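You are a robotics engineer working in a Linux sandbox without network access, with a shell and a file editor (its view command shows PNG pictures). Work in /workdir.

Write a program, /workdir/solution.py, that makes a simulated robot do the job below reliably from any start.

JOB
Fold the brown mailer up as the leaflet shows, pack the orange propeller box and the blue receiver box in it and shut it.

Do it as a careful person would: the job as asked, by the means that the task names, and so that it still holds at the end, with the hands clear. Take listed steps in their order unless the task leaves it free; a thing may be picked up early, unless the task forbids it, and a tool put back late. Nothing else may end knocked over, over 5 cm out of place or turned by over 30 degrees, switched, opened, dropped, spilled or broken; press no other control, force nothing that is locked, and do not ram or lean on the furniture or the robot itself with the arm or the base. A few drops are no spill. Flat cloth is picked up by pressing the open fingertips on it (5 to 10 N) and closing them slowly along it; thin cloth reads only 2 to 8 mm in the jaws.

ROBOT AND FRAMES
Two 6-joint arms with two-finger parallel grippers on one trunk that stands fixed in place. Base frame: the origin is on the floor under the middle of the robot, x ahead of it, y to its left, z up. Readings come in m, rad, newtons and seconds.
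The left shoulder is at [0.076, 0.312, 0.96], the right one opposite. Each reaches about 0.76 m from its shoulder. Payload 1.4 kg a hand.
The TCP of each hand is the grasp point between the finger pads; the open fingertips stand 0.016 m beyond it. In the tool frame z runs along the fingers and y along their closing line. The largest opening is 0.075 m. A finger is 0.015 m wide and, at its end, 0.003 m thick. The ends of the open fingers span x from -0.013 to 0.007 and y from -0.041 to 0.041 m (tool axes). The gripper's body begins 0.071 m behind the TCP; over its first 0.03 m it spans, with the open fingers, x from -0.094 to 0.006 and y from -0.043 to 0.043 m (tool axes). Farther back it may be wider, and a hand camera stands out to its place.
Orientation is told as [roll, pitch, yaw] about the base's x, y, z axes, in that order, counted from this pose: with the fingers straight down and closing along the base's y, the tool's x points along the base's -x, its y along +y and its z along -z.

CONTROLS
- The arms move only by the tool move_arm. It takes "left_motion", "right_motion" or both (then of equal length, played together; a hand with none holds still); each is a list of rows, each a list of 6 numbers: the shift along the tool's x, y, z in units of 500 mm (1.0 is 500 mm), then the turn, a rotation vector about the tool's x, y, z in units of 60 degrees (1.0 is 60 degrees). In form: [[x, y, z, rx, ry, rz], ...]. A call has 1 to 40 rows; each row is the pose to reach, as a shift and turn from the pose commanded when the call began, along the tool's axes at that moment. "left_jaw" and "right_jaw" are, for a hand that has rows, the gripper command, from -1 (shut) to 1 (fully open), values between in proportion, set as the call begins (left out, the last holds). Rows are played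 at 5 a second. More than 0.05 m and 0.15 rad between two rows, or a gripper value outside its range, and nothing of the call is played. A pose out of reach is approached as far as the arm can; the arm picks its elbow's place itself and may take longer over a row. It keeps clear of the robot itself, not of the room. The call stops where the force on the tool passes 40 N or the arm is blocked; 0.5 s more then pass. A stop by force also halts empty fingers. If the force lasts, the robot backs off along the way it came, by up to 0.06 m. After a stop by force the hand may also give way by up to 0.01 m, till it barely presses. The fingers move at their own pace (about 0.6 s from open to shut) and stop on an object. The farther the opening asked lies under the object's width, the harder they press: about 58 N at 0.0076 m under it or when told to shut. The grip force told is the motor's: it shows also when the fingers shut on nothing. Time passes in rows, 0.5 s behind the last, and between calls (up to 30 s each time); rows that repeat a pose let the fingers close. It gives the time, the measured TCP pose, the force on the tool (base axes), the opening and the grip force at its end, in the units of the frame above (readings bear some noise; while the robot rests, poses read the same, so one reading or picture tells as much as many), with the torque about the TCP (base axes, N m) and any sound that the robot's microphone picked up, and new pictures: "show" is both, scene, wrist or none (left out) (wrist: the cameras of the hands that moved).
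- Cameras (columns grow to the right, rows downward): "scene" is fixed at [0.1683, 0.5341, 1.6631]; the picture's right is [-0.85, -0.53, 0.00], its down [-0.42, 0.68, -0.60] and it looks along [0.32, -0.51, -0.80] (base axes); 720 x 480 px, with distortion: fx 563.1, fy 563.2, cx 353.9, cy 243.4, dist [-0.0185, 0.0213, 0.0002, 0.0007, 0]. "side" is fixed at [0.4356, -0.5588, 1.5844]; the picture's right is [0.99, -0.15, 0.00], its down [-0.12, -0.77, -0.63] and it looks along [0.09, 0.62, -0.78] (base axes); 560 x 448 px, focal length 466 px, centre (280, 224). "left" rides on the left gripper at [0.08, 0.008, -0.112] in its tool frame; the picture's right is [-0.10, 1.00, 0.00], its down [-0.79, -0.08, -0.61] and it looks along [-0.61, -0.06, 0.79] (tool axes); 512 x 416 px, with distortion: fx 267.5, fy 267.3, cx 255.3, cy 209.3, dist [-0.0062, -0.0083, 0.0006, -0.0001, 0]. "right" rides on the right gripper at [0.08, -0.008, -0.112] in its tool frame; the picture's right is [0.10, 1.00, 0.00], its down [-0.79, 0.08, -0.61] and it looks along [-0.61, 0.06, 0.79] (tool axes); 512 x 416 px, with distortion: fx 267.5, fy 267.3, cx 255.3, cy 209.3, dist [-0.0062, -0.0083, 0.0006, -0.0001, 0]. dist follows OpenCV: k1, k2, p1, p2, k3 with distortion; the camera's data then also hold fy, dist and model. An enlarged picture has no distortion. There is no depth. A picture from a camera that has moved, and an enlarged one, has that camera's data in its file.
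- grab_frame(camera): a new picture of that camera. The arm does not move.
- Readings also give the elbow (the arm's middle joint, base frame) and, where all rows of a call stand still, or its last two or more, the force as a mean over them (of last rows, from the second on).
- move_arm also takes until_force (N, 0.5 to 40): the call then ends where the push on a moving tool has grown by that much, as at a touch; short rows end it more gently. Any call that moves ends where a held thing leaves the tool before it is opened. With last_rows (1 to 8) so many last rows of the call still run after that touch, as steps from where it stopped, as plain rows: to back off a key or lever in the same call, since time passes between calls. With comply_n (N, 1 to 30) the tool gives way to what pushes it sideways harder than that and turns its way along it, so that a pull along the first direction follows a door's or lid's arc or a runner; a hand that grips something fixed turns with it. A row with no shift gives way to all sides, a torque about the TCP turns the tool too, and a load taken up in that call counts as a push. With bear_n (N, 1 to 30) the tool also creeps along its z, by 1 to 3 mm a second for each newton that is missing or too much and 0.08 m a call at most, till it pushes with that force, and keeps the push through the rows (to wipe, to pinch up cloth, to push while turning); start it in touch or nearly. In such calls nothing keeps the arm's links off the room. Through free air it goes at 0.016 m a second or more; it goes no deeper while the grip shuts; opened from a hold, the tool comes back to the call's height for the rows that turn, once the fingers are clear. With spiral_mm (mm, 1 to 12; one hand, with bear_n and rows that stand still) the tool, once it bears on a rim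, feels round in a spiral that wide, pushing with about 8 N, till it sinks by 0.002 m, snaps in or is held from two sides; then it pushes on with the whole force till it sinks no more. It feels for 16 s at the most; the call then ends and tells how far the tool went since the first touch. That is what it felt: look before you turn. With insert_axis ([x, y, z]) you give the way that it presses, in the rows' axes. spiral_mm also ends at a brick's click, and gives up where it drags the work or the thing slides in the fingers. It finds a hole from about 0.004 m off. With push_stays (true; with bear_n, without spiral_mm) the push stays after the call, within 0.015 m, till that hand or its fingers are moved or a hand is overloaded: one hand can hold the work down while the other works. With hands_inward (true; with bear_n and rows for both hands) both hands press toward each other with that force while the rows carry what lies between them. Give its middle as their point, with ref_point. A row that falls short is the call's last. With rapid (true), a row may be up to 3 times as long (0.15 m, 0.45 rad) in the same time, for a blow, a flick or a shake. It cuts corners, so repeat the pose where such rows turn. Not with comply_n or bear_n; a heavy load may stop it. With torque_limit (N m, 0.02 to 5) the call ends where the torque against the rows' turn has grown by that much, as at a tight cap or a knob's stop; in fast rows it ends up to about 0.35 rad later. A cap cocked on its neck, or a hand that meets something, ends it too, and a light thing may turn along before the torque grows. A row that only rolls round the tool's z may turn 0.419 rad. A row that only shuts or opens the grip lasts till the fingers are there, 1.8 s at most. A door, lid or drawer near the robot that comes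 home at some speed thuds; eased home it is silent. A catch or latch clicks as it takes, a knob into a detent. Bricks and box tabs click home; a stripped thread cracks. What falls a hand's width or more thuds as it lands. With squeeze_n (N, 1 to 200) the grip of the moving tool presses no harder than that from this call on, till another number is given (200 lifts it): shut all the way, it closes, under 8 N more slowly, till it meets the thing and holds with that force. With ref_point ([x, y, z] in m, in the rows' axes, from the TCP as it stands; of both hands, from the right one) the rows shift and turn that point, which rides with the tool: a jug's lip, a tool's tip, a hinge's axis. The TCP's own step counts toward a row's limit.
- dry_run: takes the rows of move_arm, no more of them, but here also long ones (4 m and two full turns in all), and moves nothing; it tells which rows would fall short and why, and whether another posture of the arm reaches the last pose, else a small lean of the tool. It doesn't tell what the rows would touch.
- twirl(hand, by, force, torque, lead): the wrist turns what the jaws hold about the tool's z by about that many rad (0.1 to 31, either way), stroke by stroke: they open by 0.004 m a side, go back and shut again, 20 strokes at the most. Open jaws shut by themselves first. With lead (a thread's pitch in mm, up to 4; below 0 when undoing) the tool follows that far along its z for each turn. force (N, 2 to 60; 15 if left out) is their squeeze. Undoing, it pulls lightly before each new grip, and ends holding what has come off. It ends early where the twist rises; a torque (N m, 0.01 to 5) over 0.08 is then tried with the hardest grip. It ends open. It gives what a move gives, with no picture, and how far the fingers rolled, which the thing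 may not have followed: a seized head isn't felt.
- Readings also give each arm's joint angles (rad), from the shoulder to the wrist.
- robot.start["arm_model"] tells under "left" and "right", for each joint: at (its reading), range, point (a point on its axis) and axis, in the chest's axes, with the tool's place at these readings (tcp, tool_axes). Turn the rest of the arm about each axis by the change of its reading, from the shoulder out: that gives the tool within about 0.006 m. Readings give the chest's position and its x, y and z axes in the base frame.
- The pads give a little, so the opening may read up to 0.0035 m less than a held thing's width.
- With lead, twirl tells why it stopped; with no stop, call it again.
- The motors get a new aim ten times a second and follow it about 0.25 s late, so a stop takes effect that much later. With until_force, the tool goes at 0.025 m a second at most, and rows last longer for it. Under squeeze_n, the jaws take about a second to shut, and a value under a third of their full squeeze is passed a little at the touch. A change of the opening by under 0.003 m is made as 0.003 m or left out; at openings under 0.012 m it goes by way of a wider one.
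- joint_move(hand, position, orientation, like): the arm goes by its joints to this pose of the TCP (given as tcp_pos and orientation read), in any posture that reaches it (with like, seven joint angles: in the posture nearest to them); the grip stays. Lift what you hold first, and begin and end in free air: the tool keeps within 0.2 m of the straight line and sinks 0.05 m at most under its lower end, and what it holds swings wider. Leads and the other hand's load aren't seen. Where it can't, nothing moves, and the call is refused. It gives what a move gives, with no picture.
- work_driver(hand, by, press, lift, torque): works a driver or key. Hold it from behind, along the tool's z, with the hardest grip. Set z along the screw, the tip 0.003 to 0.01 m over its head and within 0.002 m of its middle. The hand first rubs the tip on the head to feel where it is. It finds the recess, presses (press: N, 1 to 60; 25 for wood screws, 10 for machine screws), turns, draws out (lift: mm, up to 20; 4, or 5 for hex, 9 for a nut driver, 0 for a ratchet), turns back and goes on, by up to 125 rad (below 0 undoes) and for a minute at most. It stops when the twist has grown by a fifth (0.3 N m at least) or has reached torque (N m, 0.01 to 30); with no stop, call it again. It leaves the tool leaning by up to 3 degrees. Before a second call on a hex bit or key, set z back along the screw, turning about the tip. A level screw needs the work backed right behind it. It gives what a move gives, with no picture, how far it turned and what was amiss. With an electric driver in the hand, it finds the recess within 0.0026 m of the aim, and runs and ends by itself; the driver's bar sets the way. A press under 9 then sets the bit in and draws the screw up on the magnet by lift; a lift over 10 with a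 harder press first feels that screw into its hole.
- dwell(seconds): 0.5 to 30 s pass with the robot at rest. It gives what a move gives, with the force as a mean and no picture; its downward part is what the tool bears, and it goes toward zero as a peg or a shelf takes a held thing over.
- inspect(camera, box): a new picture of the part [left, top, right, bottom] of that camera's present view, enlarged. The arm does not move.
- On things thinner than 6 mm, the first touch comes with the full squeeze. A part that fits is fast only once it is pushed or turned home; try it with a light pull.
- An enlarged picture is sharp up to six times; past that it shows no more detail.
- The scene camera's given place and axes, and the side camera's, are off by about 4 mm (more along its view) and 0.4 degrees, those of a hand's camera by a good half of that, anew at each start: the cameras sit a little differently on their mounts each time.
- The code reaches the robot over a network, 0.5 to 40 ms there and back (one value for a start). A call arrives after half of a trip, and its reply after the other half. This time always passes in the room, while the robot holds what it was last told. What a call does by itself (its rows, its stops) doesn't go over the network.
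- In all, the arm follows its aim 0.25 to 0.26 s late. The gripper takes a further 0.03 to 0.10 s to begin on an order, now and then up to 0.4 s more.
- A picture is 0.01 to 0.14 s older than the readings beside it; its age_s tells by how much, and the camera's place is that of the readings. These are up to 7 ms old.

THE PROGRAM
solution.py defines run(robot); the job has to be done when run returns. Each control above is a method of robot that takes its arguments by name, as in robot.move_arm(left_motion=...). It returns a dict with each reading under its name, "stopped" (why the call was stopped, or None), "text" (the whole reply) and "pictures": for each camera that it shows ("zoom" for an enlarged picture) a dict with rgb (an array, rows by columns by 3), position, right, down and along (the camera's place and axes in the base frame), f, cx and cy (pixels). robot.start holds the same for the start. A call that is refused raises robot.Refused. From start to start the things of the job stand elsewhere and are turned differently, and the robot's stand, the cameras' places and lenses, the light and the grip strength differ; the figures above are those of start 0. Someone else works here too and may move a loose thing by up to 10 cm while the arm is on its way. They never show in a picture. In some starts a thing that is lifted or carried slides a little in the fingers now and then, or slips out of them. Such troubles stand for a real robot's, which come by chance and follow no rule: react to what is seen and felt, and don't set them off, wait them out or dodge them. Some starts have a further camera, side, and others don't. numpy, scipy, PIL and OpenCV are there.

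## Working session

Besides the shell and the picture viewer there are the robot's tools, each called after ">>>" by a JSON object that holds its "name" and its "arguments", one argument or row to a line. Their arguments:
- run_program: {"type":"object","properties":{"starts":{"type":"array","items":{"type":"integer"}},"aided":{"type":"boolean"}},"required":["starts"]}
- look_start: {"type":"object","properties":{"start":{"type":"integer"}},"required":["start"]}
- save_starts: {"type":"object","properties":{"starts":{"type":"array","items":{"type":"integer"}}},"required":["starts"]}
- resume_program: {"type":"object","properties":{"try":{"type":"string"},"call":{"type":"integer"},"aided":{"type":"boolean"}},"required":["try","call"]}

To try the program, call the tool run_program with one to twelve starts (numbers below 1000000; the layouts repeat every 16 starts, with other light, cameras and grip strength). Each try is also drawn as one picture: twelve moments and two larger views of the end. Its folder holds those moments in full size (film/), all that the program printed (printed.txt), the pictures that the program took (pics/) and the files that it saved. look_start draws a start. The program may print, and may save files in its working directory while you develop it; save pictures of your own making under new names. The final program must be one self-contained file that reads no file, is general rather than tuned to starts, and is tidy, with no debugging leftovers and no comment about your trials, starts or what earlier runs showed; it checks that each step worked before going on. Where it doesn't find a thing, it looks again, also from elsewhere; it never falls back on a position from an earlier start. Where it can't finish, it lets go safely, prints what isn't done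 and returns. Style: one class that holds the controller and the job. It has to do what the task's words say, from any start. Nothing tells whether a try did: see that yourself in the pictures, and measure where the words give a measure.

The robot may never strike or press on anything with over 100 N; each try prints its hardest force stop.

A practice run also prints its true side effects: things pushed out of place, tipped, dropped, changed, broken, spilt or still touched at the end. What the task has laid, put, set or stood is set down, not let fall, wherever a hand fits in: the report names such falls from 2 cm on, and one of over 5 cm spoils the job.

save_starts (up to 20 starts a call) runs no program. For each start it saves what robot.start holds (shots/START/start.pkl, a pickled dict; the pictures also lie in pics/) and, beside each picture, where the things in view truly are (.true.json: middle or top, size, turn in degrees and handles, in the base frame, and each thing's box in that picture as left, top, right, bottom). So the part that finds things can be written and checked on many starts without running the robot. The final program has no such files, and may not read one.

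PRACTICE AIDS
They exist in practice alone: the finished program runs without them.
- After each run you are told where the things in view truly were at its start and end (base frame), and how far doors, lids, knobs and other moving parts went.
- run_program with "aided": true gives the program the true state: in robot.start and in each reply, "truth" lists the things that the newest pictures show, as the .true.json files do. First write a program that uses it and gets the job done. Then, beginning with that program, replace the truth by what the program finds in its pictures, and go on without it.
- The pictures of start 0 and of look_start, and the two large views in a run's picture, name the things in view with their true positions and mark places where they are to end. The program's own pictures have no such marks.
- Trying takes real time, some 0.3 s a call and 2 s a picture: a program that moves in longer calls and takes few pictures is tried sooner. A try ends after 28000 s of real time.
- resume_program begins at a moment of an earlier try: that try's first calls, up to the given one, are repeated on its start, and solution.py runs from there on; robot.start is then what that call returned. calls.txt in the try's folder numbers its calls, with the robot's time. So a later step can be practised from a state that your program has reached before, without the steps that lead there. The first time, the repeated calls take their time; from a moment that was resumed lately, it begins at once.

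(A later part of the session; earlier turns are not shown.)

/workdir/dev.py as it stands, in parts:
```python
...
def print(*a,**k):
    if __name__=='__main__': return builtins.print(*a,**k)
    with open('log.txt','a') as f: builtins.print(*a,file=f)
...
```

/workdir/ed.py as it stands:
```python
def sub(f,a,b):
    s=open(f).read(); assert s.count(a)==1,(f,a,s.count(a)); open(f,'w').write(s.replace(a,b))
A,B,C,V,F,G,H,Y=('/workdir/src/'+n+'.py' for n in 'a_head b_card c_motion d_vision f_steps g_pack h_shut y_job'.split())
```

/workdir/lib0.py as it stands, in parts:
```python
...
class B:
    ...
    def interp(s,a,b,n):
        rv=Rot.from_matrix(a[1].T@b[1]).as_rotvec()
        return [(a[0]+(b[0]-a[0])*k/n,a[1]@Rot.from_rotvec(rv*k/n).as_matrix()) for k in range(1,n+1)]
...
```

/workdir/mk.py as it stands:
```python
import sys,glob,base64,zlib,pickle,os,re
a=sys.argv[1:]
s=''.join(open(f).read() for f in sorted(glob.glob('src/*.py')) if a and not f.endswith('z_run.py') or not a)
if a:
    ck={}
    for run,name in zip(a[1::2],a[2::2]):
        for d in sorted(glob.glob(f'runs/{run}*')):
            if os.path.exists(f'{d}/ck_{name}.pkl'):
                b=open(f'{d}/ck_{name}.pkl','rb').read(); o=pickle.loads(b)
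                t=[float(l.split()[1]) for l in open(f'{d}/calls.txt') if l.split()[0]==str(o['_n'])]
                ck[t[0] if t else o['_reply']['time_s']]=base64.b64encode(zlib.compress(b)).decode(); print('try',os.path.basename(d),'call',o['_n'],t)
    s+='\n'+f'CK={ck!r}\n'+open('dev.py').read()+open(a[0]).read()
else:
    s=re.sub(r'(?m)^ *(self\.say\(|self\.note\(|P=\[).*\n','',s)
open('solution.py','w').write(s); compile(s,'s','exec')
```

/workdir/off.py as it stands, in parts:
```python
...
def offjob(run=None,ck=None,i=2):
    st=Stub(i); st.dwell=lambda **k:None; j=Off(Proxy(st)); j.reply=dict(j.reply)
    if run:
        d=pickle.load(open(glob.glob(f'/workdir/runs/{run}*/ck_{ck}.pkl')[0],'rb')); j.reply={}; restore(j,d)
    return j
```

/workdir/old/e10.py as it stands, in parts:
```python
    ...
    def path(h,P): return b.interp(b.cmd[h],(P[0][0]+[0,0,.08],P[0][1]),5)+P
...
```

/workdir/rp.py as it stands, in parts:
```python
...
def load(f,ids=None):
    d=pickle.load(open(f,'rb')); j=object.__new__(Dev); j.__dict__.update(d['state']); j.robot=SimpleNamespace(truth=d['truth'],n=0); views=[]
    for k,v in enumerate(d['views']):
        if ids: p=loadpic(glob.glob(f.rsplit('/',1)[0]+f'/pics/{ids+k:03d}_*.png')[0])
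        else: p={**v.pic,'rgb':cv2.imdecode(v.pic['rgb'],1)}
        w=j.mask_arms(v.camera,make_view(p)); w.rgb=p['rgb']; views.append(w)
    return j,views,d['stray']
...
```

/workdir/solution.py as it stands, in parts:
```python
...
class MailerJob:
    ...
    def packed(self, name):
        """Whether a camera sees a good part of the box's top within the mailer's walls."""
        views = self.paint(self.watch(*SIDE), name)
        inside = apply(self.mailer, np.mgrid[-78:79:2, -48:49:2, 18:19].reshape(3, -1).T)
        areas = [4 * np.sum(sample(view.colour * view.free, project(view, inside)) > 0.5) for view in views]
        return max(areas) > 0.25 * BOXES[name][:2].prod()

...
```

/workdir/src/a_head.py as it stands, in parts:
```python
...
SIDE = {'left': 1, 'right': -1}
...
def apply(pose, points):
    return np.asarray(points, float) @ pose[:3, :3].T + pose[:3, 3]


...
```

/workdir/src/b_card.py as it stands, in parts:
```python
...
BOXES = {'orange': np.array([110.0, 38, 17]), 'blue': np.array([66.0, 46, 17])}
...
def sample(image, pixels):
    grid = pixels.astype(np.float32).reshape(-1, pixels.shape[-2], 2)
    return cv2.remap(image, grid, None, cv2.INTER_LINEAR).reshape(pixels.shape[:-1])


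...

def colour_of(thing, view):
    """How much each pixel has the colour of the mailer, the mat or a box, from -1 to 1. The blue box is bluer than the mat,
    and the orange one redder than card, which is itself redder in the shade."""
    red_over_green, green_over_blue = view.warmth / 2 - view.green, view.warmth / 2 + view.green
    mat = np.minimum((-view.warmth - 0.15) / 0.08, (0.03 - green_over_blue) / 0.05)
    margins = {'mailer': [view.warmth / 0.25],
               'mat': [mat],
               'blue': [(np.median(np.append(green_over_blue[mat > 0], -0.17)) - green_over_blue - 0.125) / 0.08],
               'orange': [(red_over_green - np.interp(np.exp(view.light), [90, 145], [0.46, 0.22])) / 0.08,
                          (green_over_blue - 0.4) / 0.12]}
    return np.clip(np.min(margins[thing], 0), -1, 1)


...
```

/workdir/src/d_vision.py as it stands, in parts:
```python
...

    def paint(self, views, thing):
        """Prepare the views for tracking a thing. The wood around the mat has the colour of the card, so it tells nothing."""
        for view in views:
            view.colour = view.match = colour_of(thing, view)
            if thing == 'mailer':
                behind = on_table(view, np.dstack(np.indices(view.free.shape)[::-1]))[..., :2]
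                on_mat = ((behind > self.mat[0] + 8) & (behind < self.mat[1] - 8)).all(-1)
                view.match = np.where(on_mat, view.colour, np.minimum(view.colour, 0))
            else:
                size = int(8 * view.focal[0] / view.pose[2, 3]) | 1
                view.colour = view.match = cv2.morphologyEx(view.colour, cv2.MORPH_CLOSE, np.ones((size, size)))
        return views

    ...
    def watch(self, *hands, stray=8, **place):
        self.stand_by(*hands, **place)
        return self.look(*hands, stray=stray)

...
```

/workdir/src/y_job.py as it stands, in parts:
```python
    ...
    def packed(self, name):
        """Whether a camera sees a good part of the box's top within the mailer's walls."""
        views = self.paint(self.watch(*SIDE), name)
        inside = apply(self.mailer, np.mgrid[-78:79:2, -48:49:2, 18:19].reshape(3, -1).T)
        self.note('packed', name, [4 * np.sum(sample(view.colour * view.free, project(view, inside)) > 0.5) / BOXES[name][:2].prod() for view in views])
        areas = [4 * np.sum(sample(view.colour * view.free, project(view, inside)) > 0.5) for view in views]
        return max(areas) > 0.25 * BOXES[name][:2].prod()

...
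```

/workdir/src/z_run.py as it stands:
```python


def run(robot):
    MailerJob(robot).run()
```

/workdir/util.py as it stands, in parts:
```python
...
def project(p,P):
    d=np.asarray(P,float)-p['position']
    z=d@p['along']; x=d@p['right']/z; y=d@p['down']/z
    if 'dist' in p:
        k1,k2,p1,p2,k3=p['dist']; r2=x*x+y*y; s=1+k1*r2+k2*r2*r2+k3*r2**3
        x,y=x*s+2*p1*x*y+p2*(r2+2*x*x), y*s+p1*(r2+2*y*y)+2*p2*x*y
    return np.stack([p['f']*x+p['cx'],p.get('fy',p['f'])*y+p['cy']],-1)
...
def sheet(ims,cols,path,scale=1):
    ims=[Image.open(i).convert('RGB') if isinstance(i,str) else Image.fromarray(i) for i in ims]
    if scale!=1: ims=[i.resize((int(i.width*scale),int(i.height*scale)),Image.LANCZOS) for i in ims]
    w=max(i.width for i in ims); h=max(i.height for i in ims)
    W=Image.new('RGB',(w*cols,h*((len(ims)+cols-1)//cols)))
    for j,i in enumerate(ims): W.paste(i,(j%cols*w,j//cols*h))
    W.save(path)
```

```bash
cd /workdir && cat t12.py; cat > t17.py <<'EOF'
exec(open('rp.py').read())
from util import truth
res=[]
for i in list(range(36))+list(range(200,240)):
    if not os.path.exists(f'shots/{i}/start.pkl'): continue
    st=pickle.load(open(f'shots/{i}/start.pkl','rb'))
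    for cam,p in st['pictures'].items():
        T=json.load(open(glob.glob(f'shots/{i}/pics/*{cam}.true.json')[0]))['things']
        t=[x for x in T if x['name']=='orange propeller box']
        if not t: continue
        key=[k for k in t[0] if 'box' in k][0]; l,tp,r,b=map(int,t[0][key])
        R,G,B=np.log(cv2.GaussianBlur(p['rgb'].astype(np.float32),(0,0),.7)[max(tp,0):b+1,max(l,0):r+1]+12).reshape(-1,3).T
        rg,gb,li=R-G-.025,G-B-.025,np.exp((R+G+B)/3)
        old=((rg>np.interp(li,[90,145],[.46,.22]))&(gb>.4)).sum()
        if old<40: continue
        res.append((i,cam,int(old),*[round(float(((rg>np.interp(li,[90,145],k))&(gb>.4)).sum()/old),2) for k in([.46,.30],[.47,.34],[.48,.38])]))
res.sort(key=lambda r:r[4]); print(len(res)); [print(r) for r in res[:14]]
EOF
python t17.py
```

```text
exec(open('rp.py').read())
import os
part=int(sys.argv[1])
for i in sorted(map(int,os.listdir('shots')))[part::2]:
    if not os.path.exists(f'shots/{i}/start.pkl') or i<200: continue
    j=offjob(i=i); tr={}
    for f in glob.glob(f'shots/{i}/pics/*.true.json'):
        for t in json.load(open(f))['things']: tr[t['name']]=t
    m=tr['brown mailer']; M=shift(m['centre'][0]*1000,m['centre'][1]*1000)@turn('z',m['yaw'])
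    j.note=lambda *a:None
    allv={c:j.mask_arms(c,make_view(p)) for c,p in j.robot.start['pictures'].items()}
    o=[]
    for cams in (['scene'],['side'],['scene','side']):
        views=[allv[c] for c in cams]
        ok=j.find_mat(views)
        P,score=search(plan(j.paint(views,'mailer'),lambda v:v.match),BLANK.chart>=0,16,4); D=inv(M)@P
        o+=['|',int(ok),_i(j.mat.mean(0)),'%.2f'%score,'' if np.hypot(*D[:2,3])<15 and abs(heading(D[:,0]))<6 else 'BAD']
    for n,k in (('orange','orange propeller box'),('blue','blue receiver box')):
        o+=['|',n[0]]
        for cams in (['scene'],['side'],['scene','side']):
            f=j.find_box(n,[allv[c] for c in cams])
            if k in tr and f:
                e=np.hypot(*(j.box[n][:2,3]-np.array(tr[k]['centre'][:2])*1000)); o+=['%.2f'%f+('' if e<14 else '(%d%s)'%(e,'!!' if f>.17 else ''))]
            else: o+=['-']
    print(i%16,i,*o,flush=True)Traceback (most recent call last):
  File "/workdir/t17.py", line 5, in <module>
    if not os.path.exists(f'shots/{i}/start.pkl'): continue
           ^^
NameError: name 'os' is not defined. Did you mean: 'cos'? Or did you forget to import 'os'?
```

```bash
cd /workdir && sed -i '1a import os' t17.py && python t17.py
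```

```text
Traceback (most recent call last):
  File "/workdir/t17.py", line 12, in <module>
    key=[k for k in t[0] if 'box' in k][0]; l,tp,r,b=map(int,t[0][key])
        ~~~~~~~~~~~~~~~~~~~~~~~~~~~~~~~^^^
IndexError: list index out of range
```

```bash
cd /workdir && python -c "
import json,glob
print([x for x in json.load(open(glob.glob('shots/200/pics/*scene.true.json')[0]))['things'] if 'orange propeller box' in x['name']])"
```

```text
[{'name': 'orange propeller box', 'centre': [0.323, 0.196, 0.748], 'size': [0.11, 0.038, 0.017], 'yaw': 96.0, 'tilt': 0, 'foot_top_z': [0.74, 0.757], 'box': [261, 149, 301, 188]}]
```

```bash
cd /workdir && sed -i "s/if not t: continue/if not t or 'box' not in t[0]: continue/" t17.py && python t17.py
```

```text
239
(231, 'left', 90, 0.0, 0.0, 0.0)
(25, 'left', 1797, 0.15, 0.04, 0.04)
(205, 'left', 1522, 0.12, 0.07, 0.05)
(9, 'left', 2140, 0.73, 0.1, 0.07)
(7, 'scene', 1360, 0.47, 0.13, 0.1)
(217, 'left', 2139, 0.3, 0.13, 0.07)
(201, 'left', 1867, 0.24, 0.14, 0.07)
(10, 'side', 958, 0.33, 0.16, 0.08)
(237, 'left', 2168, 0.33, 0.16, 0.13)
(216, 'right', 709, 0.28, 0.18, 0.18)
(234, 'side', 283, 0.25, 0.18, 0.13)
(29, 'left', 2253, 0.55, 0.21, 0.12)
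(3, 'scene', 1603, 0.77, 0.22, 0.11)
(19, 'left', 1085, 0.36, 0.22, 0.19)
```

```bash
cd /workdir && cat > /tmp/e.py <<'EOF'
from ed import *
sub(B,'''def colour_of(thing, view):
    """How much each pixel has the colour of the mailer, the mat or a box, from -1 to 1. The blue box is bluer than the mat,
    and the orange one redder than card, which is itself redder in the shade."""
''','''def colour_of(thing, view, on_card=False):
    """How much each pixel has the colour of the mailer, the mat or a box, from -1 to 1. The blue box is bluer than the mat,
    and the orange one redder than card, which is itself redder in the shade and in warm light."""
''')
sub(B,'''    margins = {'mailer\'''','''    card = np.interp(np.exp(view.light), [90, 145], [0.48, 0.36] if on_card else [0.46, 0.22])
    margins = {'mailer\'''')
sub(B,'''[(red_over_green - np.interp(np.exp(view.light), [90, 145], [0.46, 0.22])) / 0.08,
                          (green_over_blue - 0.4) / 0.12]}''','''[(red_over_green - card) / 0.08, (green_over_blue - 0.4) / 0.12]}''')
sub(V,"def paint(self, views, thing):","def paint(self, views, thing, on_card=False):")
sub(V,"view.match = colour_of(thing, view)","view.match = colour_of(thing, view, on_card)")
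sub(Y,"views = self.paint(self.watch(*SIDE), name)","views = self.paint(self.watch(*SIDE), name, on_card=True)")
EOF
PYTHONPATH=. python /tmp/e.py && python mk.py && python lint.py
cat > t18.py <<'EOF'
exec(open('rp.py').read())
data=pickle.load(open('/tmp/packdata.pkl','rb')); j=offjob(i=2); out={n:([],[]) for n in BOXES}
for d in data:
    for v in d['views']:
        for k in('free','light','warmth','green'): setattr(v,k,getattr(v,k).astype(np.float32))
    for k,name in enumerate(BOXES):
        views=j.paint(d['views'],name,on_card=True); inside=apply(d['mailer'],np.mgrid[-78:79:2,-48:49:2,18:19].reshape(3,-1).T)
        a=max(4*np.sum(sample(v.colour*v.free,project(v,inside))>.5) for v in views)/BOXES[name][:2].prod()
        out[name][d['lab'][k]].append((round(float(a),2),d['name']))
    d['views']=None
for n,(neg,pos) in out.items(): print(n,'neg',sorted(neg)[-3:],'pos',sorted(pos)[:4])
EOF
python t18.py; rm /tmp/packdata.pkl
python - <<'EOF'
from util import *
ims=[]
for s in (108,109,110,111,112,114,115):
    fs=sorted(glob.glob(f'runs/099_start{s}/pics/*_right.png')); 
    # a late picture, before the lid is shut
    ims.append(np.array(Image.open(fs[-6]).convert('RGB').crop((100,0,420,230))))
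sheet(ims,4,'v/a.png')
EOF
```

```text
unused def __init__
orange neg [(0.0, '091_start72'), (0.0, '091_start73'), (0.0, '091_start77')] pos [(0.53, '090_start56'), (0.78, '091_start64'), (0.8, '089_start46'), (0.81, '091_start65')]
blue neg [(0.0, '091_start73'), (0.0, '091_start77'), (0.0, '091_start77')] pos [(0.38, '091_start64'), (0.41, '086_start28'), (0.41, '088_start29'), (0.43, '086_start26')]
```

View /workdir/v/a.png

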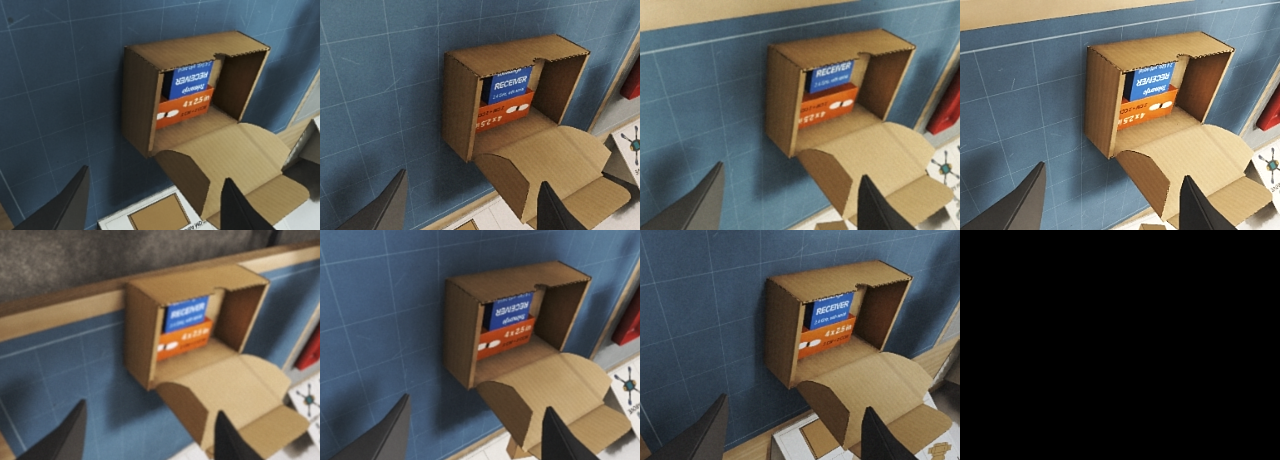

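```bash
cd /workdir && cat > /tmp/e.py <<'EOF'
from ed import *
sub(Y,"return max(areas) > 0.25 * BOXES","return max(areas) > 0.2 * BOXES")
EOF
PYTHONPATH=. python /tmp/e.py && python mk.py && python lint.py; cp solution.py final_100.py; cp -r src old/src_100
```

```text
unused def __init__
```

>>> {"name": "run_program", "arguments": {
  "starts": [113,116,117,118,119,120,121,122,123,124,125,126]
}}

```text
start 113: the program ran to its end; ended at 1304 s after 672 calls; force stops 0; side effects: none; picture: runs/100_start113/film.png
truly, at the start (base frame, m): brown mailer middle [0.324, -0.042, 0.741], turned -89.0 degrees; orange propeller box middle [0.477, 0.256, 0.748], turned -166.0 degrees; brown mailer inside top [0.328, -0.042, 0.742], turned -89.0 degrees; blue receiver box middle [0.359, -0.35, 0.748], turned -15.0 degrees; brown mailer left wall top middle [0.321, 0.103, 0.741], turned to -0.0 degrees (shut 90.0, open 0.0); brown mailer left inner wall middle [0.32, 0.133, 0.741], turned to -0.0 degrees (shut 90.0, open 0.0); brown mailer left outer wall middle [0.321, 0.072, 0.741], turned to -0.0 degrees (shut 90.0, open 0.0); brown mailer left front ear middle [0.244, 0.062, 0.741], turned to -0.0 degrees (shut 90.0, open 0.0); brown mailer left back ear middle [0.399, 0.065, 0.741], turned to 0.0 degrees (shut 90.0, open 0.0); brown mailer right inner wall middle [0.328, -0.217, 0.741], turned to -0.0 degrees (shut 90.0, open 0.0); brown mailer right wall top middle [0.327, -0.187, 0.741], turned to -0.0 degrees (shut 90.0, open 0.0); brown mailer right outer wall middle [0.327, -0.157, 0.741], turned to -0.0 degrees (shut 90.0, open 0.0); brown mailer front wall middle [0.245, -0.044, 0.741], turned to 0.0 degrees (shut 90.0,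 open 0.0); brown mailer right front ear middle [0.249, -0.149, 0.741], turned to -0.0 degrees (shut 90.0, open 0.0); brown mailer left lid wing middle [0.481, 0.06, 0.741], turned to 0.0 degrees (shut 90.0, open 0.0); brown mailer back wall middle [0.404, -0.04, 0.741], turned to -0.0 degrees (shut 90.0, open 0.0)
truly, at the end (base frame, m): brown mailer middle [0.424, -0.029, 0.741], turned -92.0 degrees; orange propeller box middle [0.45, -0.029, 0.75], turned 90.0 degrees; quadcopter motor middle [0.284, -0.47, 0.754], turned 30.0 degrees; yellow flight battery middle [0.359, -0.465, 0.75], turned -78.0 degrees; scrap tray middle [0.419, 0.445, 0.755], turned -90.0 degrees; orange propeller middle [0.439, -0.465, 0.768], turned -95.0 degrees; quadcopter motor middle [0.284, -0.535, 0.754], turned -50.0 degrees; brown mailer right wall top middle [0.421, -0.113, 0.798], turned to 89.9 degrees (shut 90.0, open 0.0); blue propeller middle [0.494, -0.465, 0.768], turned -92.0 degrees; brown mailer right front ear middle [0.391, -0.112, 0.768], turned to 89.4 degrees (shut 90.0, open 0.0); brown mailer right outer wall middle [0.42, -0.115, 0.77], turned to 89.5 degrees (shut 90.0, open 0.0); brown mailer right inner wall middle [0.421, -0.11, 0.77], turned to 89.3 degrees (shut 90.0, open 0.0); long peg board middle [0.494, -0.465, 0.755], turned -90.0 degrees; brown mailer right lid wing middle [0.421, -0.105, 0.775], turned to 94.2 degrees (shut 90.0, open 0.0); white aerial middle [0.549, -0.465, 0.79], turned -90.0 degrees; brown mailer left wall top middle [0.427, 0.055, 0.798], turned to 93.7 degrees (shut 90.0, open 0.0)
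truly, parts that move: brown mailer left wall top turns from 90 (shut) to 0 (open) degrees: -0 at the start, -1 to 93.9 on the way, 93.7 at the end; brown mailer left inner wall turns from 90 (shut) to 0 (open) degrees: -0 at the start, -0 to 107.8 on the way, 85.5 at the end; brown mailer left outer wall turns from 90 (shut) to 0 (open) degrees: -0 at the start, -0.2 to 93 on the way, 89.5 at the end; brown mailer left front ear turns from 90 (shut) to 0 (open) degrees: -0 at the start, -22.3 to 147.7 on the way, 89.4 at the end; brown mailer left back ear turns from 90 (shut) to 0 (open) degrees: 0 at the start, -20.9 to 144 on the way, 89.5 at the end; brown mailer right inner wall turns from 90 (shut) to 0 (open) degrees: -0 at the start, -0.3 to 102.7 on the way, 89.3 at the end; brown mailer right wall top turns from 90 (shut) to 0 (open) degrees: -0 at the start, -0.4 to 103.4 on the way, 89.9 at the end; brown mailer right outer wall turns from 90 (shut) to 0 (open) degrees: -0 at the start, -0.2 to 92.5 on the way, 89.5 at the end

start 116: the program ran to its end; ended at 1504 s after 792 calls; force stops 0; side effects: none; picture: runs/100_start116/film.png
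truly, at the start (base frame, m): brown mailer middle [0.464, -0.021, 0.741], turned -172.0 degrees; orange propeller box middle [0.525, 0.203, 0.748], turned 83.0 degrees; brown mailer inside top [0.465, -0.025, 0.742], turned -172.0 degrees; blue receiver box middle [0.522, -0.341, 0.748], turned 143.0 degrees; brown mailer right back ear middle [0.37, -0.112, 0.741], turned to 0.0 degrees (shut 90.0, open 0.0); brown mailer right lid wing middle [0.387, -0.191, 0.741], turned to 0.0 degrees (shut 90.0, open 0.0); brown mailer right inner wall middle [0.29, -0.044, 0.741], turned to -0.0 degrees (shut 90.0, open 0.0); brown mailer right wall top middle [0.32, -0.04, 0.741], turned to -0.0 degrees (shut 90.0, open 0.0); brown mailer right outer wall middle [0.351, -0.036, 0.741], turned to -0.0 degrees (shut 90.0, open 0.0); arm middle [0.406, 0.605, 0.763], turned -140.0 degrees; brown mailer back wall middle [0.474, -0.1, 0.741], turned to -0.0 degrees (shut 90.0, open 0.0); brown mailer lid middle [0.485, -0.177, 0.741], turned to -0.0 degrees (shut 90.0, open 0.0); brown mailer right front ear middle [0.349, 0.043, 0.741], turned to -0.0 degrees (shut 90.0, open 0.0); scrap tray middle [0.469, 0.395, 0.755], turned -90.0 degrees; gold thumb nut middle [0.459, 0.596, 0.768], turned -90.0 degrees; brown mailer tuck flap middle [0.495, -0.252, 0.741], turned to -0.0 degrees (shut 90.0, open 0.0)
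truly, at the end (base frame, m): brown mailer middle [0.402, -0.028, 0.741], turned -92.0 degrees; blue receiver box middle [0.377, -0.03, 0.75], turned -92.0 degrees; scrap tray middle [0.469, 0.395, 0.755], turned -90.0 degrees; quadcopter motor middle [0.334, -0.52, 0.754], turned 30.0 degrees; brown mailer right wall top middle [0.398, -0.112, 0.798], turned to 88.3 degrees (shut 90.0, open 0.0); brown mailer right front ear middle [0.369, -0.111, 0.768], turned to 89.4 degrees (shut 90.0, open 0.0); yellow flight battery middle [0.409, -0.515, 0.75], turned -78.0 degrees; brown mailer right outer wall middle [0.398, -0.114, 0.77], turned to 89.5 degrees (shut 90.0, open 0.0); brown mailer right inner wall middle [0.398, -0.109, 0.77], turned to 91.0 degrees (shut 90.0, open 0.0); brown mailer right lid wing middle [0.398, -0.106, 0.775], turned to 90.7 degrees (shut 90.0, open 0.0); orange propeller middle [0.489, -0.515, 0.768], turned -95.0 degrees; quadcopter motor middle [0.334, -0.585, 0.754], turned -50.0 degrees; arm middle [0.406, 0.605, 0.763], turned -140.0 degrees; brown mailer left wall top middle [0.405, 0.055, 0.798], turned to 94.8 degrees (shut 90.0, open 0.0); brown mailer left front ear middle [0.376, 0.056, 0.768], turned to 89.4 degrees (shut 90.0, open 0.0); brown mailer left outer wall middle [0.405, 0.057, 0.77], turned to 89.6 degrees (shut 90.0, open 0.0)
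truly, parts that move: brown mailer right back ear turns from 90 (shut) to 0 (open) degrees: 0 at the start, -24.1 to 141.5 on the way, 89.4 at the end; brown mailer right lid wing turns from 90 (shut) to 0 (open) degrees: 0 at the start, 0 to 152.9 on the way, 90.7 at the end; brown mailer right inner wall turns from 90 (shut) to 0 (open) degrees: -0 at the start, -0.1 to 99.6 on the way, 91 at the end; brown mailer right wall top turns from 90 (shut) to 0 (open) degrees: -0 at the start, -1.5 to 103.5 on the way, 88.3 at the end; brown mailer right outer wall turns from 90 (shut) to 0 (open) degrees: -0 at the start, -0.2 to 91.7 on the way, 89.5 at the end; brown mailer back wall turns from 90 (shut) to 0 (open) degrees: -0 at the start, -0.6 to 150.7 on the way, 91.1 at the end; brown mailer lid turns from 90 (shut) to 0 (open) degrees: -0 at the start, -61 to 91.3 on the way, 91.3 at the end; brown mailer right front ear turns from 90 (shut) to 0 (open) degrees: -0 at the start, -21.2 to 149.1 on the way, 89.4 at the end

start 117: the program ran to its end; ended at 1357 s after 728 calls; force stops 0; side effects: none; picture: runs/100_start117/film.png
truly, at the start (base frame, m): brown mailer middle [0.447, 0.033, 0.741], turned 57.0 degrees; orange propeller box middle [0.423, 0.302, 0.748], turned -111.0 degrees; brown mailer inside top [0.443, 0.035, 0.742], turned 57.0 degrees; blue receiver box middle [0.594, -0.22, 0.748], turned -137.0 degrees; yellow flight battery middle [0.359, -0.465, 0.75], turned -78.0 degrees; orange propeller middle [0.439, -0.465, 0.768], turned -95.0 degrees; quadcopter motor middle [0.284, -0.535, 0.754], turned -50.0 degrees; quadcopter motor middle [0.284, -0.47, 0.754], turned 30.0 degrees; arm middle [0.356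, 0.655, 0.763], turned -140.0 degrees; gold thumb nut middle [0.409, 0.646, 0.768], turned -90.0 degrees; blue propeller middle [0.494, -0.465, 0.768], turned -92.0 degrees; white aerial middle [0.549, -0.465, 0.79], turned -90.0 degrees; top deck middle [0.409, 0.7, 0.766], turned -90.0 degrees; long peg board middle [0.494, -0.465, 0.755], turned -90.0 degrees; scrap tray middle [0.419, 0.445, 0.755], turned -90.0 degrees; carbon bottom plate middle [0.409, 0.7, 0.754], turned -90.0 degrees
truly, at the end (base frame, m): brown mailer middle [0.408, -0.022, 0.741], turned -92.0 degrees; orange propeller box middle [0.438, -0.024, 0.75], turned -91.0 degrees; brown mailer inside top [0.412, -0.022, 0.742], turned -92.0 degrees; blue receiver box middle [0.396, -0.022, 0.75], turned -91.0 degrees; quadcopter motor middle [0.284, -0.47, 0.754], turned 30.0 degrees; yellow flight battery middle [0.359, -0.465, 0.75], turned -78.0 degrees; scrap tray middle [0.419, 0.445, 0.755], turned -90.0 degrees; orange propeller middle [0.439, -0.465, 0.768], turned -95.0 degrees; quadcopter motor middle [0.284, -0.535, 0.754], turned -50.0 degrees; brown mailer right wall top middle [0.406, -0.106, 0.798], turned to 88.1 degrees (shut 90.0, open 0.0); blue propeller middle [0.494, -0.465, 0.768], turned -92.0 degrees; brown mailer right front ear middle [0.377, -0.105, 0.768], turned to 89.4 degrees (shut 90.0, open 0.0); brown mailer right outer wall middle [0.406, -0.108, 0.77], turned to 89.5 degrees (shut 90.0, open 0.0); brown mailer right inner wall middle [0.406, -0.103, 0.77], turned to 91.2 degrees (shut 90.0, open 0.0); brown mailer right lid wing middle [0.406, -0.1, 0.775], turned to 89.0 degrees (shut 90.0, open 0.0); long peg board middle [0.494, -0.465, 0.755], turned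 -90.0 degrees
truly, parts that move: brown mailer right lid wing turns from 90 (shut) to 0 (open) degrees: 0 at the start, 0 to 148.7 on the way, 89 at the end; brown mailer tuck flap turns from 90 (shut) to 0 (open) degrees: -0 at the start, -0 to 113.4 on the way, 88.2 at the end; brown mailer lid turns from 90 (shut) to 0 (open) degrees: -0 at the start, -60.4 to 91.4 on the way, 91.4 at the end; brown mailer right back ear turns from 90 (shut) to 0 (open) degrees: 0 at the start, -21.7 to 135.9 on the way, 89.4 at the end; brown mailer left inner wall turns from 90 (shut) to 0 (open) degrees: -0 at the start, -0.1 to 108.3 on the way, 84.9 at the end; brown mailer back wall turns from 90 (shut) to 0 (open) degrees: -0 at the start, -1 to 149.9 on the way, 91 at the end; brown mailer right outer wall turns from 90 (shut) to 0 (open) degrees: -0 at the start, -0.2 to 90.8 on the way, 89.5 at the end; brown mailer left lid wing turns from 90 (shut) to 0 (open) degrees: 0 at the start, 0 to 157.5 on the way, 93.3 at the end

start 118: the program ran to its end; ended at 1319 s after 682 calls; force stops 0; side effects: none; picture: runs/100_start118/film.png
truly, at the start (base frame, m): brown mailer middle [0.424, -0.001, 0.741], turned -61.0 degrees; orange propeller box middle [0.375, 0.277, 0.748], turned 63.0 degrees; brown mailer inside top [0.427, 0.001, 0.742], turned -61.0 degrees; blue receiver box middle [0.571, -0.301, 0.748], turned -44.0 degrees; brown mailer left inner wall middle [0.339, 0.152, 0.741], turned to -0.0 degrees (shut 90.0, open 0.0); brown mailer left wall top middle [0.353, 0.126, 0.741], turned to -0.0 degrees (shut 90.0, open 0.0); brown mailer left outer wall middle [0.368, 0.099, 0.741], turned to -0.0 degrees (shut 90.0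, open 0.0); brown mailer left back ear middle [0.441, 0.129, 0.741], turned to 0.0 degrees (shut 90.0, open 0.0); brown mailer left front ear middle [0.305, 0.053, 0.741], turned to -0.0 degrees (shut 90.0, open 0.0); quadcopter motor middle [0.284, -0.47, 0.754], turned 30.0 degrees; quadcopter motor middle [0.284, -0.535, 0.754], turned -50.0 degrees; brown mailer left lid wing middle [0.515, 0.162, 0.741], turned to 0.0 degrees (shut 90.0, open 0.0); yellow flight battery middle [0.359, -0.465, 0.75], turned -78.0 degrees; brown mailer back wall middle [0.493, 0.038, 0.741], turned to -0.0 degrees (shut 90.0, open 0.0); orange propeller middle [0.439, -0.465, 0.768], turned -95.0 degrees; brown mailer front wall middle [0.355, -0.04, 0.741], turned to 0.0 degrees (shut 90.0, open 0.0)
truly, at the end (base frame, m): brown mailer middle [0.41, -0.027, 0.741], turned -93.0 degrees; orange propeller box middle [0.438, -0.031, 0.75], turned -93.0 degrees; blue receiver box middle [0.396, -0.024, 0.75], turned -93.0 degrees; quadcopter motor middle [0.284, -0.47, 0.754], turned 30.0 degrees; yellow flight battery middle [0.359, -0.465, 0.75], turned -78.0 degrees; scrap tray middle [0.419, 0.445, 0.755], turned -90.0 degrees; orange propeller middle [0.439, -0.465, 0.768], turned -95.0 degrees; quadcopter motor middle [0.284, -0.535, 0.754], turned -50.0 degrees; brown mailer right wall top middle [0.406, -0.111, 0.798], turned to 87.1 degrees (shut 90.0, open 0.0); blue propeller middle [0.494, -0.465, 0.768], turned -92.0 degrees; brown mailer right outer wall middle [0.406, -0.113, 0.77], turned to 89.5 degrees (shut 90.0, open 0.0); brown mailer right inner wall middle [0.406, -0.108, 0.77], turned to 92.2 degrees (shut 90.0, open 0.0); brown mailer right lid wing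 middle [0.406, -0.105, 0.775], turned to 89.0 degrees (shut 90.0, open 0.0); long peg board middle [0.494, -0.465, 0.755], turned -90.0 degrees; white aerial middle [0.549, -0.465, 0.79], turned -90.0 degrees; brown mailer left wall top middle [0.413, 0.057, 0.798], turned to 87.9 degrees (shut 90.0, open 0.0)
truly, parts that move: brown mailer left inner wall turns from 90 (shut) to 0 (open) degrees: -0 at the start, -0.1 to 107.5 on the way, 91.3 at the end; brown mailer left wall top turns from 90 (shut) to 0 (open) degrees: -0 at the start, -1 to 95.9 on the way, 87.9 at the end; brown mailer left outer wall turns from 90 (shut) to 0 (open) degrees: -0 at the start, -0.2 to 92.8 on the way, 89.5 at the end; brown mailer left back ear turns from 90 (shut) to 0 (open) degrees: 0 at the start, -17.8 to 142.8 on the way, 89.5 at the end; brown mailer left front ear turns from 90 (shut) to 0 (open) degrees: -0 at the start, -16.3 to 147.5 on the way, 89.4 at the end; brown mailer left lid wing turns from 90 (shut) to 0 (open) degrees: 0 at the start, -0.1 to 158.2 on the way, 94 at the end; brown mailer back wall turns from 90 (shut) to 0 (open) degrees: -0 at the start, -0.2 to 148.6 on the way, 90.9 at the end; brown mailer front wall turns from 90 (shut) to 0 (open) degrees: 0 at the start, 0 to 145.4 on the way, 89.4 at the end

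start 119: the program ran to its end; ended at 1249 s after 661 calls; force stops 0; side effects: none; picture: runs/100_start119/film.png
truly, at the start (base frame, m): brown mailer middle [0.337, 0.014, 0.741], turned 175.0 degrees; orange propeller box middle [0.365, 0.201, 0.748], turned -11.0 degrees; brown mailer inside top [0.337, 0.01, 0.742], turned 175.0 degrees; blue receiver box middle [0.405, -0.324, 0.748], turned 57.0 degrees; scrap tray middle [0.369, 0.445, 0.755], turned -90.0 degrees; brown mailer lid middle [0.323, -0.143, 0.741], turned to -0.0 degrees (shut 90.0, open 0.0); brown mailer left lid wing middle [0.421, -0.153, 0.741], turned to 0.0 degrees (shut 90.0, open 0.0); brown mailer tuck flap middle [0.316, -0.218, 0.741], turned to -0.0 degrees (shut 90.0, open 0.0); gold thumb nut middle [0.359, 0.646, 0.768], turned -90.0 degrees; brown mailer back wall middle [0.33, -0.065, 0.741], turned to -0.0 degrees (shut 90.0, open 0.0); arm middle [0.306, 0.655, 0.763], turned -140.0 degrees; brown mailer left back ear middle [0.435, -0.073, 0.741], turned to 0.0 degrees (shut 90.0, open 0.0); brown mailer right lid wing middle [0.224, -0.136, 0.741], turned to 0.0 degrees (shut 90.0, open 0.0); arm middle [0.412, 0.655, 0.763], turned -40.0 degrees; top deck middle [0.359, 0.7, 0.766], turned -90.0 degrees; brown mailer right back ear middle [0.225, -0.054, 0.741], turned to 0.0 degrees (shut 90.0, open 0.0)
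truly, at the end (base frame, m): brown mailer middle [0.41, -0.024, 0.741], turned -93.0 degrees; orange propeller box middle [0.441, -0.028, 0.75], turned -93.0 degrees; brown mailer inside top [0.414, -0.025, 0.742], turned -93.0 degrees; blue receiver box middle [0.397, -0.021, 0.75], turned 84.0 degrees; scrap tray middle [0.369, 0.445, 0.755], turned -90.0 degrees; yellow flight battery middle [0.309, -0.465, 0.75], turned -78.0 degrees; orange propeller middle [0.389, -0.465, 0.768], turned -95.0 degrees; quadcopter motor middle [0.234, -0.47, 0.754], turned 30.0 degrees; blue propeller middle [0.444, -0.465, 0.768], turned -92.0 degrees; long peg board middle [0.444, -0.465, 0.755], turned -90.0 degrees; white aerial middle [0.499, -0.465, 0.79], turned -90.0 degrees; brown mailer right wall top middle [0.407, -0.108, 0.798], turned to 88.9 degrees (shut 90.0, open 0.0); quadcopter motor middle [0.234, -0.535, 0.754], turned -50.0 degrees; brown mailer right outer wall middle [0.407, -0.11, 0.77], turned to 89.5 degrees (shut 90.0, open 0.0); brown mailer right inner wall middle [0.407, -0.105, 0.77], turned to 90.4 degrees (shut 90.0, open 0.0); brown mailer right lid wing middle [0.407, -0.101, 0.775], turned to 92.9 degrees (shut 90.0, open 0.0)
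truly, parts that move: brown mailer lid turns from 90 (shut) to 0 (open) degrees: -0 at the start, -59.7 to 91.5 on the way, 91.5 at the end; brown mailer left lid wing turns from 90 (shut) to 0 (open) degrees: 0 at the start, 0 to 157.1 on the way, 93.4 at the end; brown mailer tuck flap turns from 90 (shut) to 0 (open) degrees: -0 at the start, -0 to 123.9 on the way, 88.1 at the end; brown mailer back wall turns from 90 (shut) to 0 (open) degrees: -0 at the start, -0.3 to 149.8 on the way, 90.9 at the end; brown mailer left back ear turns from 90 (shut) to 0 (open) degrees: 0 at the start, -21.6 to 143.1 on the way, 89.5 at the end; brown mailer right lid wing turns from 90 (shut) to 0 (open) degrees: 0 at the start, 0 to 156.7 on the way, 92.9 at the end; brown mailer right back ear turns from 90 (shut) to 0 (open) degrees: 0 at the start, -21.6 to 147.1 on the way, 89.4 at the end; brown mailer front wall turns from 90 (shut) to 0 (open) degrees: 0 at the start, 0 to 145.9 on the way, 89.4 at the end

start 120: the program ran to its end; ended at 1326 s after 708 calls; force stops 0; side effects: none; picture: runs/100_start120/film.png
truly, at the start (base frame, m): brown mailer middle [0.391, -0.023, 0.741], turned -159.0 degrees; orange propeller box middle [0.323, 0.196, 0.748], turned 96.0 degrees; brown mailer inside top [0.393, -0.027, 0.742], turned -159.0 degrees; blue receiver box middle [0.336, -0.42, 0.748], turned 20.0 degrees; brown mailer right front ear middle [0.265, 0.012, 0.741], turned to -0.0 degrees (shut 90.0, open 0.0); brown mailer front wall middle [0.363, 0.051, 0.741], turned to 0.0 degrees (shut 90.0, open 0.0); brown mailer right lid wing middle [0.356, -0.207, 0.741], turned to 0.0 degrees (shut 90.0, open 0.0); brown mailer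 right outer wall middle [0.284, -0.064, 0.741], turned to -0.0 degrees (shut 90.0, open 0.0); brown mailer right back ear middle [0.321, -0.134, 0.741], turned to 0.0 degrees (shut 90.0, open 0.0); brown mailer right wall top middle [0.256, -0.075, 0.741], turned to -0.0 degrees (shut 90.0, open 0.0); brown mailer right inner wall middle [0.228, -0.086, 0.741], turned to -0.0 degrees (shut 90.0, open 0.0); brown mailer lid middle [0.448, -0.17, 0.741], turned to -0.0 degrees (shut 90.0, open 0.0); brown mailer left front ear middle [0.462, 0.087, 0.741], turned to -0.0 degrees (shut 90.0, open 0.0); brown mailer tuck flap middle [0.475, -0.241, 0.741], turned to -0.0 degrees (shut 90.0, open 0.0); brown mailer back wall middle [0.42, -0.097, 0.741], turned to -0.0 degrees (shut 90.0, open 0.0); brown mailer left outer wall middle [0.498, 0.018, 0.741], turned to -0.0 degrees (shut 90.0, open 0.0)
truly, at the end (base frame, m): brown mailer middle [0.402, -0.072, 0.741], turned -92.0 degrees; orange propeller box middle [0.433, -0.072, 0.75], turned 89.0 degrees; brown mailer inside top [0.406, -0.072, 0.742], turned -92.0 degrees; blue receiver box middle [0.39, -0.068, 0.75], turned 88.0 degrees; scrap tray middle [0.419, 0.345, 0.755], turned -90.0 degrees; brown mailer right wall top middle [0.4, -0.155, 0.798], turned to 89.5 degrees (shut 90.0, open 0.0); brown mailer right outer wall middle [0.4, -0.158, 0.77], turned to 89.5 degrees (shut 90.0, open 0.0); brown mailer right inner wall middle [0.4, -0.152, 0.77], turned to 89.8 degrees (shut 90.0, open 0.0); brown mailer right lid wing middle [0.4, -0.148, 0.775], turned to 92.5 degrees (shut 90.0, open 0.0); arm middle [0.356, 0.555, 0.763], turned -140.0 degrees; gold thumb nut middle [0.409, 0.546, 0.768],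 turned -90.0 degrees; quadcopter motor middle [0.284, -0.57, 0.754], turned 30.0 degrees; yellow flight battery middle [0.359, -0.565, 0.75], turned -78.0 degrees; brown mailer lid middle [0.403, -0.072, 0.796], turned to 91.5 degrees (shut 90.0, open 0.0); brown mailer front wall middle [0.351, -0.07, 0.769], turned to 89.4 degrees (shut 90.0, open 0.0); brown mailer tuck flap middle [0.353, -0.07, 0.768], turned to 88.1 degrees (shut 90.0, open 0.0)
truly, parts that move: brown mailer right front ear turns from 90 (shut) to 0 (open) degrees: -0 at the start, -16.7 to 148.5 on the way, 89.4 at the end; brown mailer front wall turns from 90 (shut) to 0 (open) degrees: 0 at the start, 0 to 145.5 on the way, 89.4 at the end; brown mailer right lid wing turns from 90 (shut) to 0 (open) degrees: 0 at the start, 0 to 155.8 on the way, 92.5 at the end; brown mailer right outer wall turns from 90 (shut) to 0 (open) degrees: -0 at the start, -0.3 to 93.3 on the way, 89.5 at the end; brown mailer right back ear turns from 90 (shut) to 0 (open) degrees: 0 at the start, -24.6 to 146.6 on the way, 89.4 at the end; brown mailer right wall top turns from 90 (shut) to 0 (open) degrees: -0 at the start, -1.5 to 103.5 on the way, 89.5 at the end; brown mailer right inner wall turns from 90 (shut) to 0 (open) degrees: -0 at the start, -0.3 to 109.8 on the way, 89.8 at the end; brown mailer lid turns from 90 (shut) to 0 (open) degrees: -0 at the start, -61.1 to 91.5 on the way, 91.5 at the end

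start 121: the program ran to its end; ended at 1354 s after 688 calls; force stops 0; side effects: none; picture: runs/100_start121/film.png
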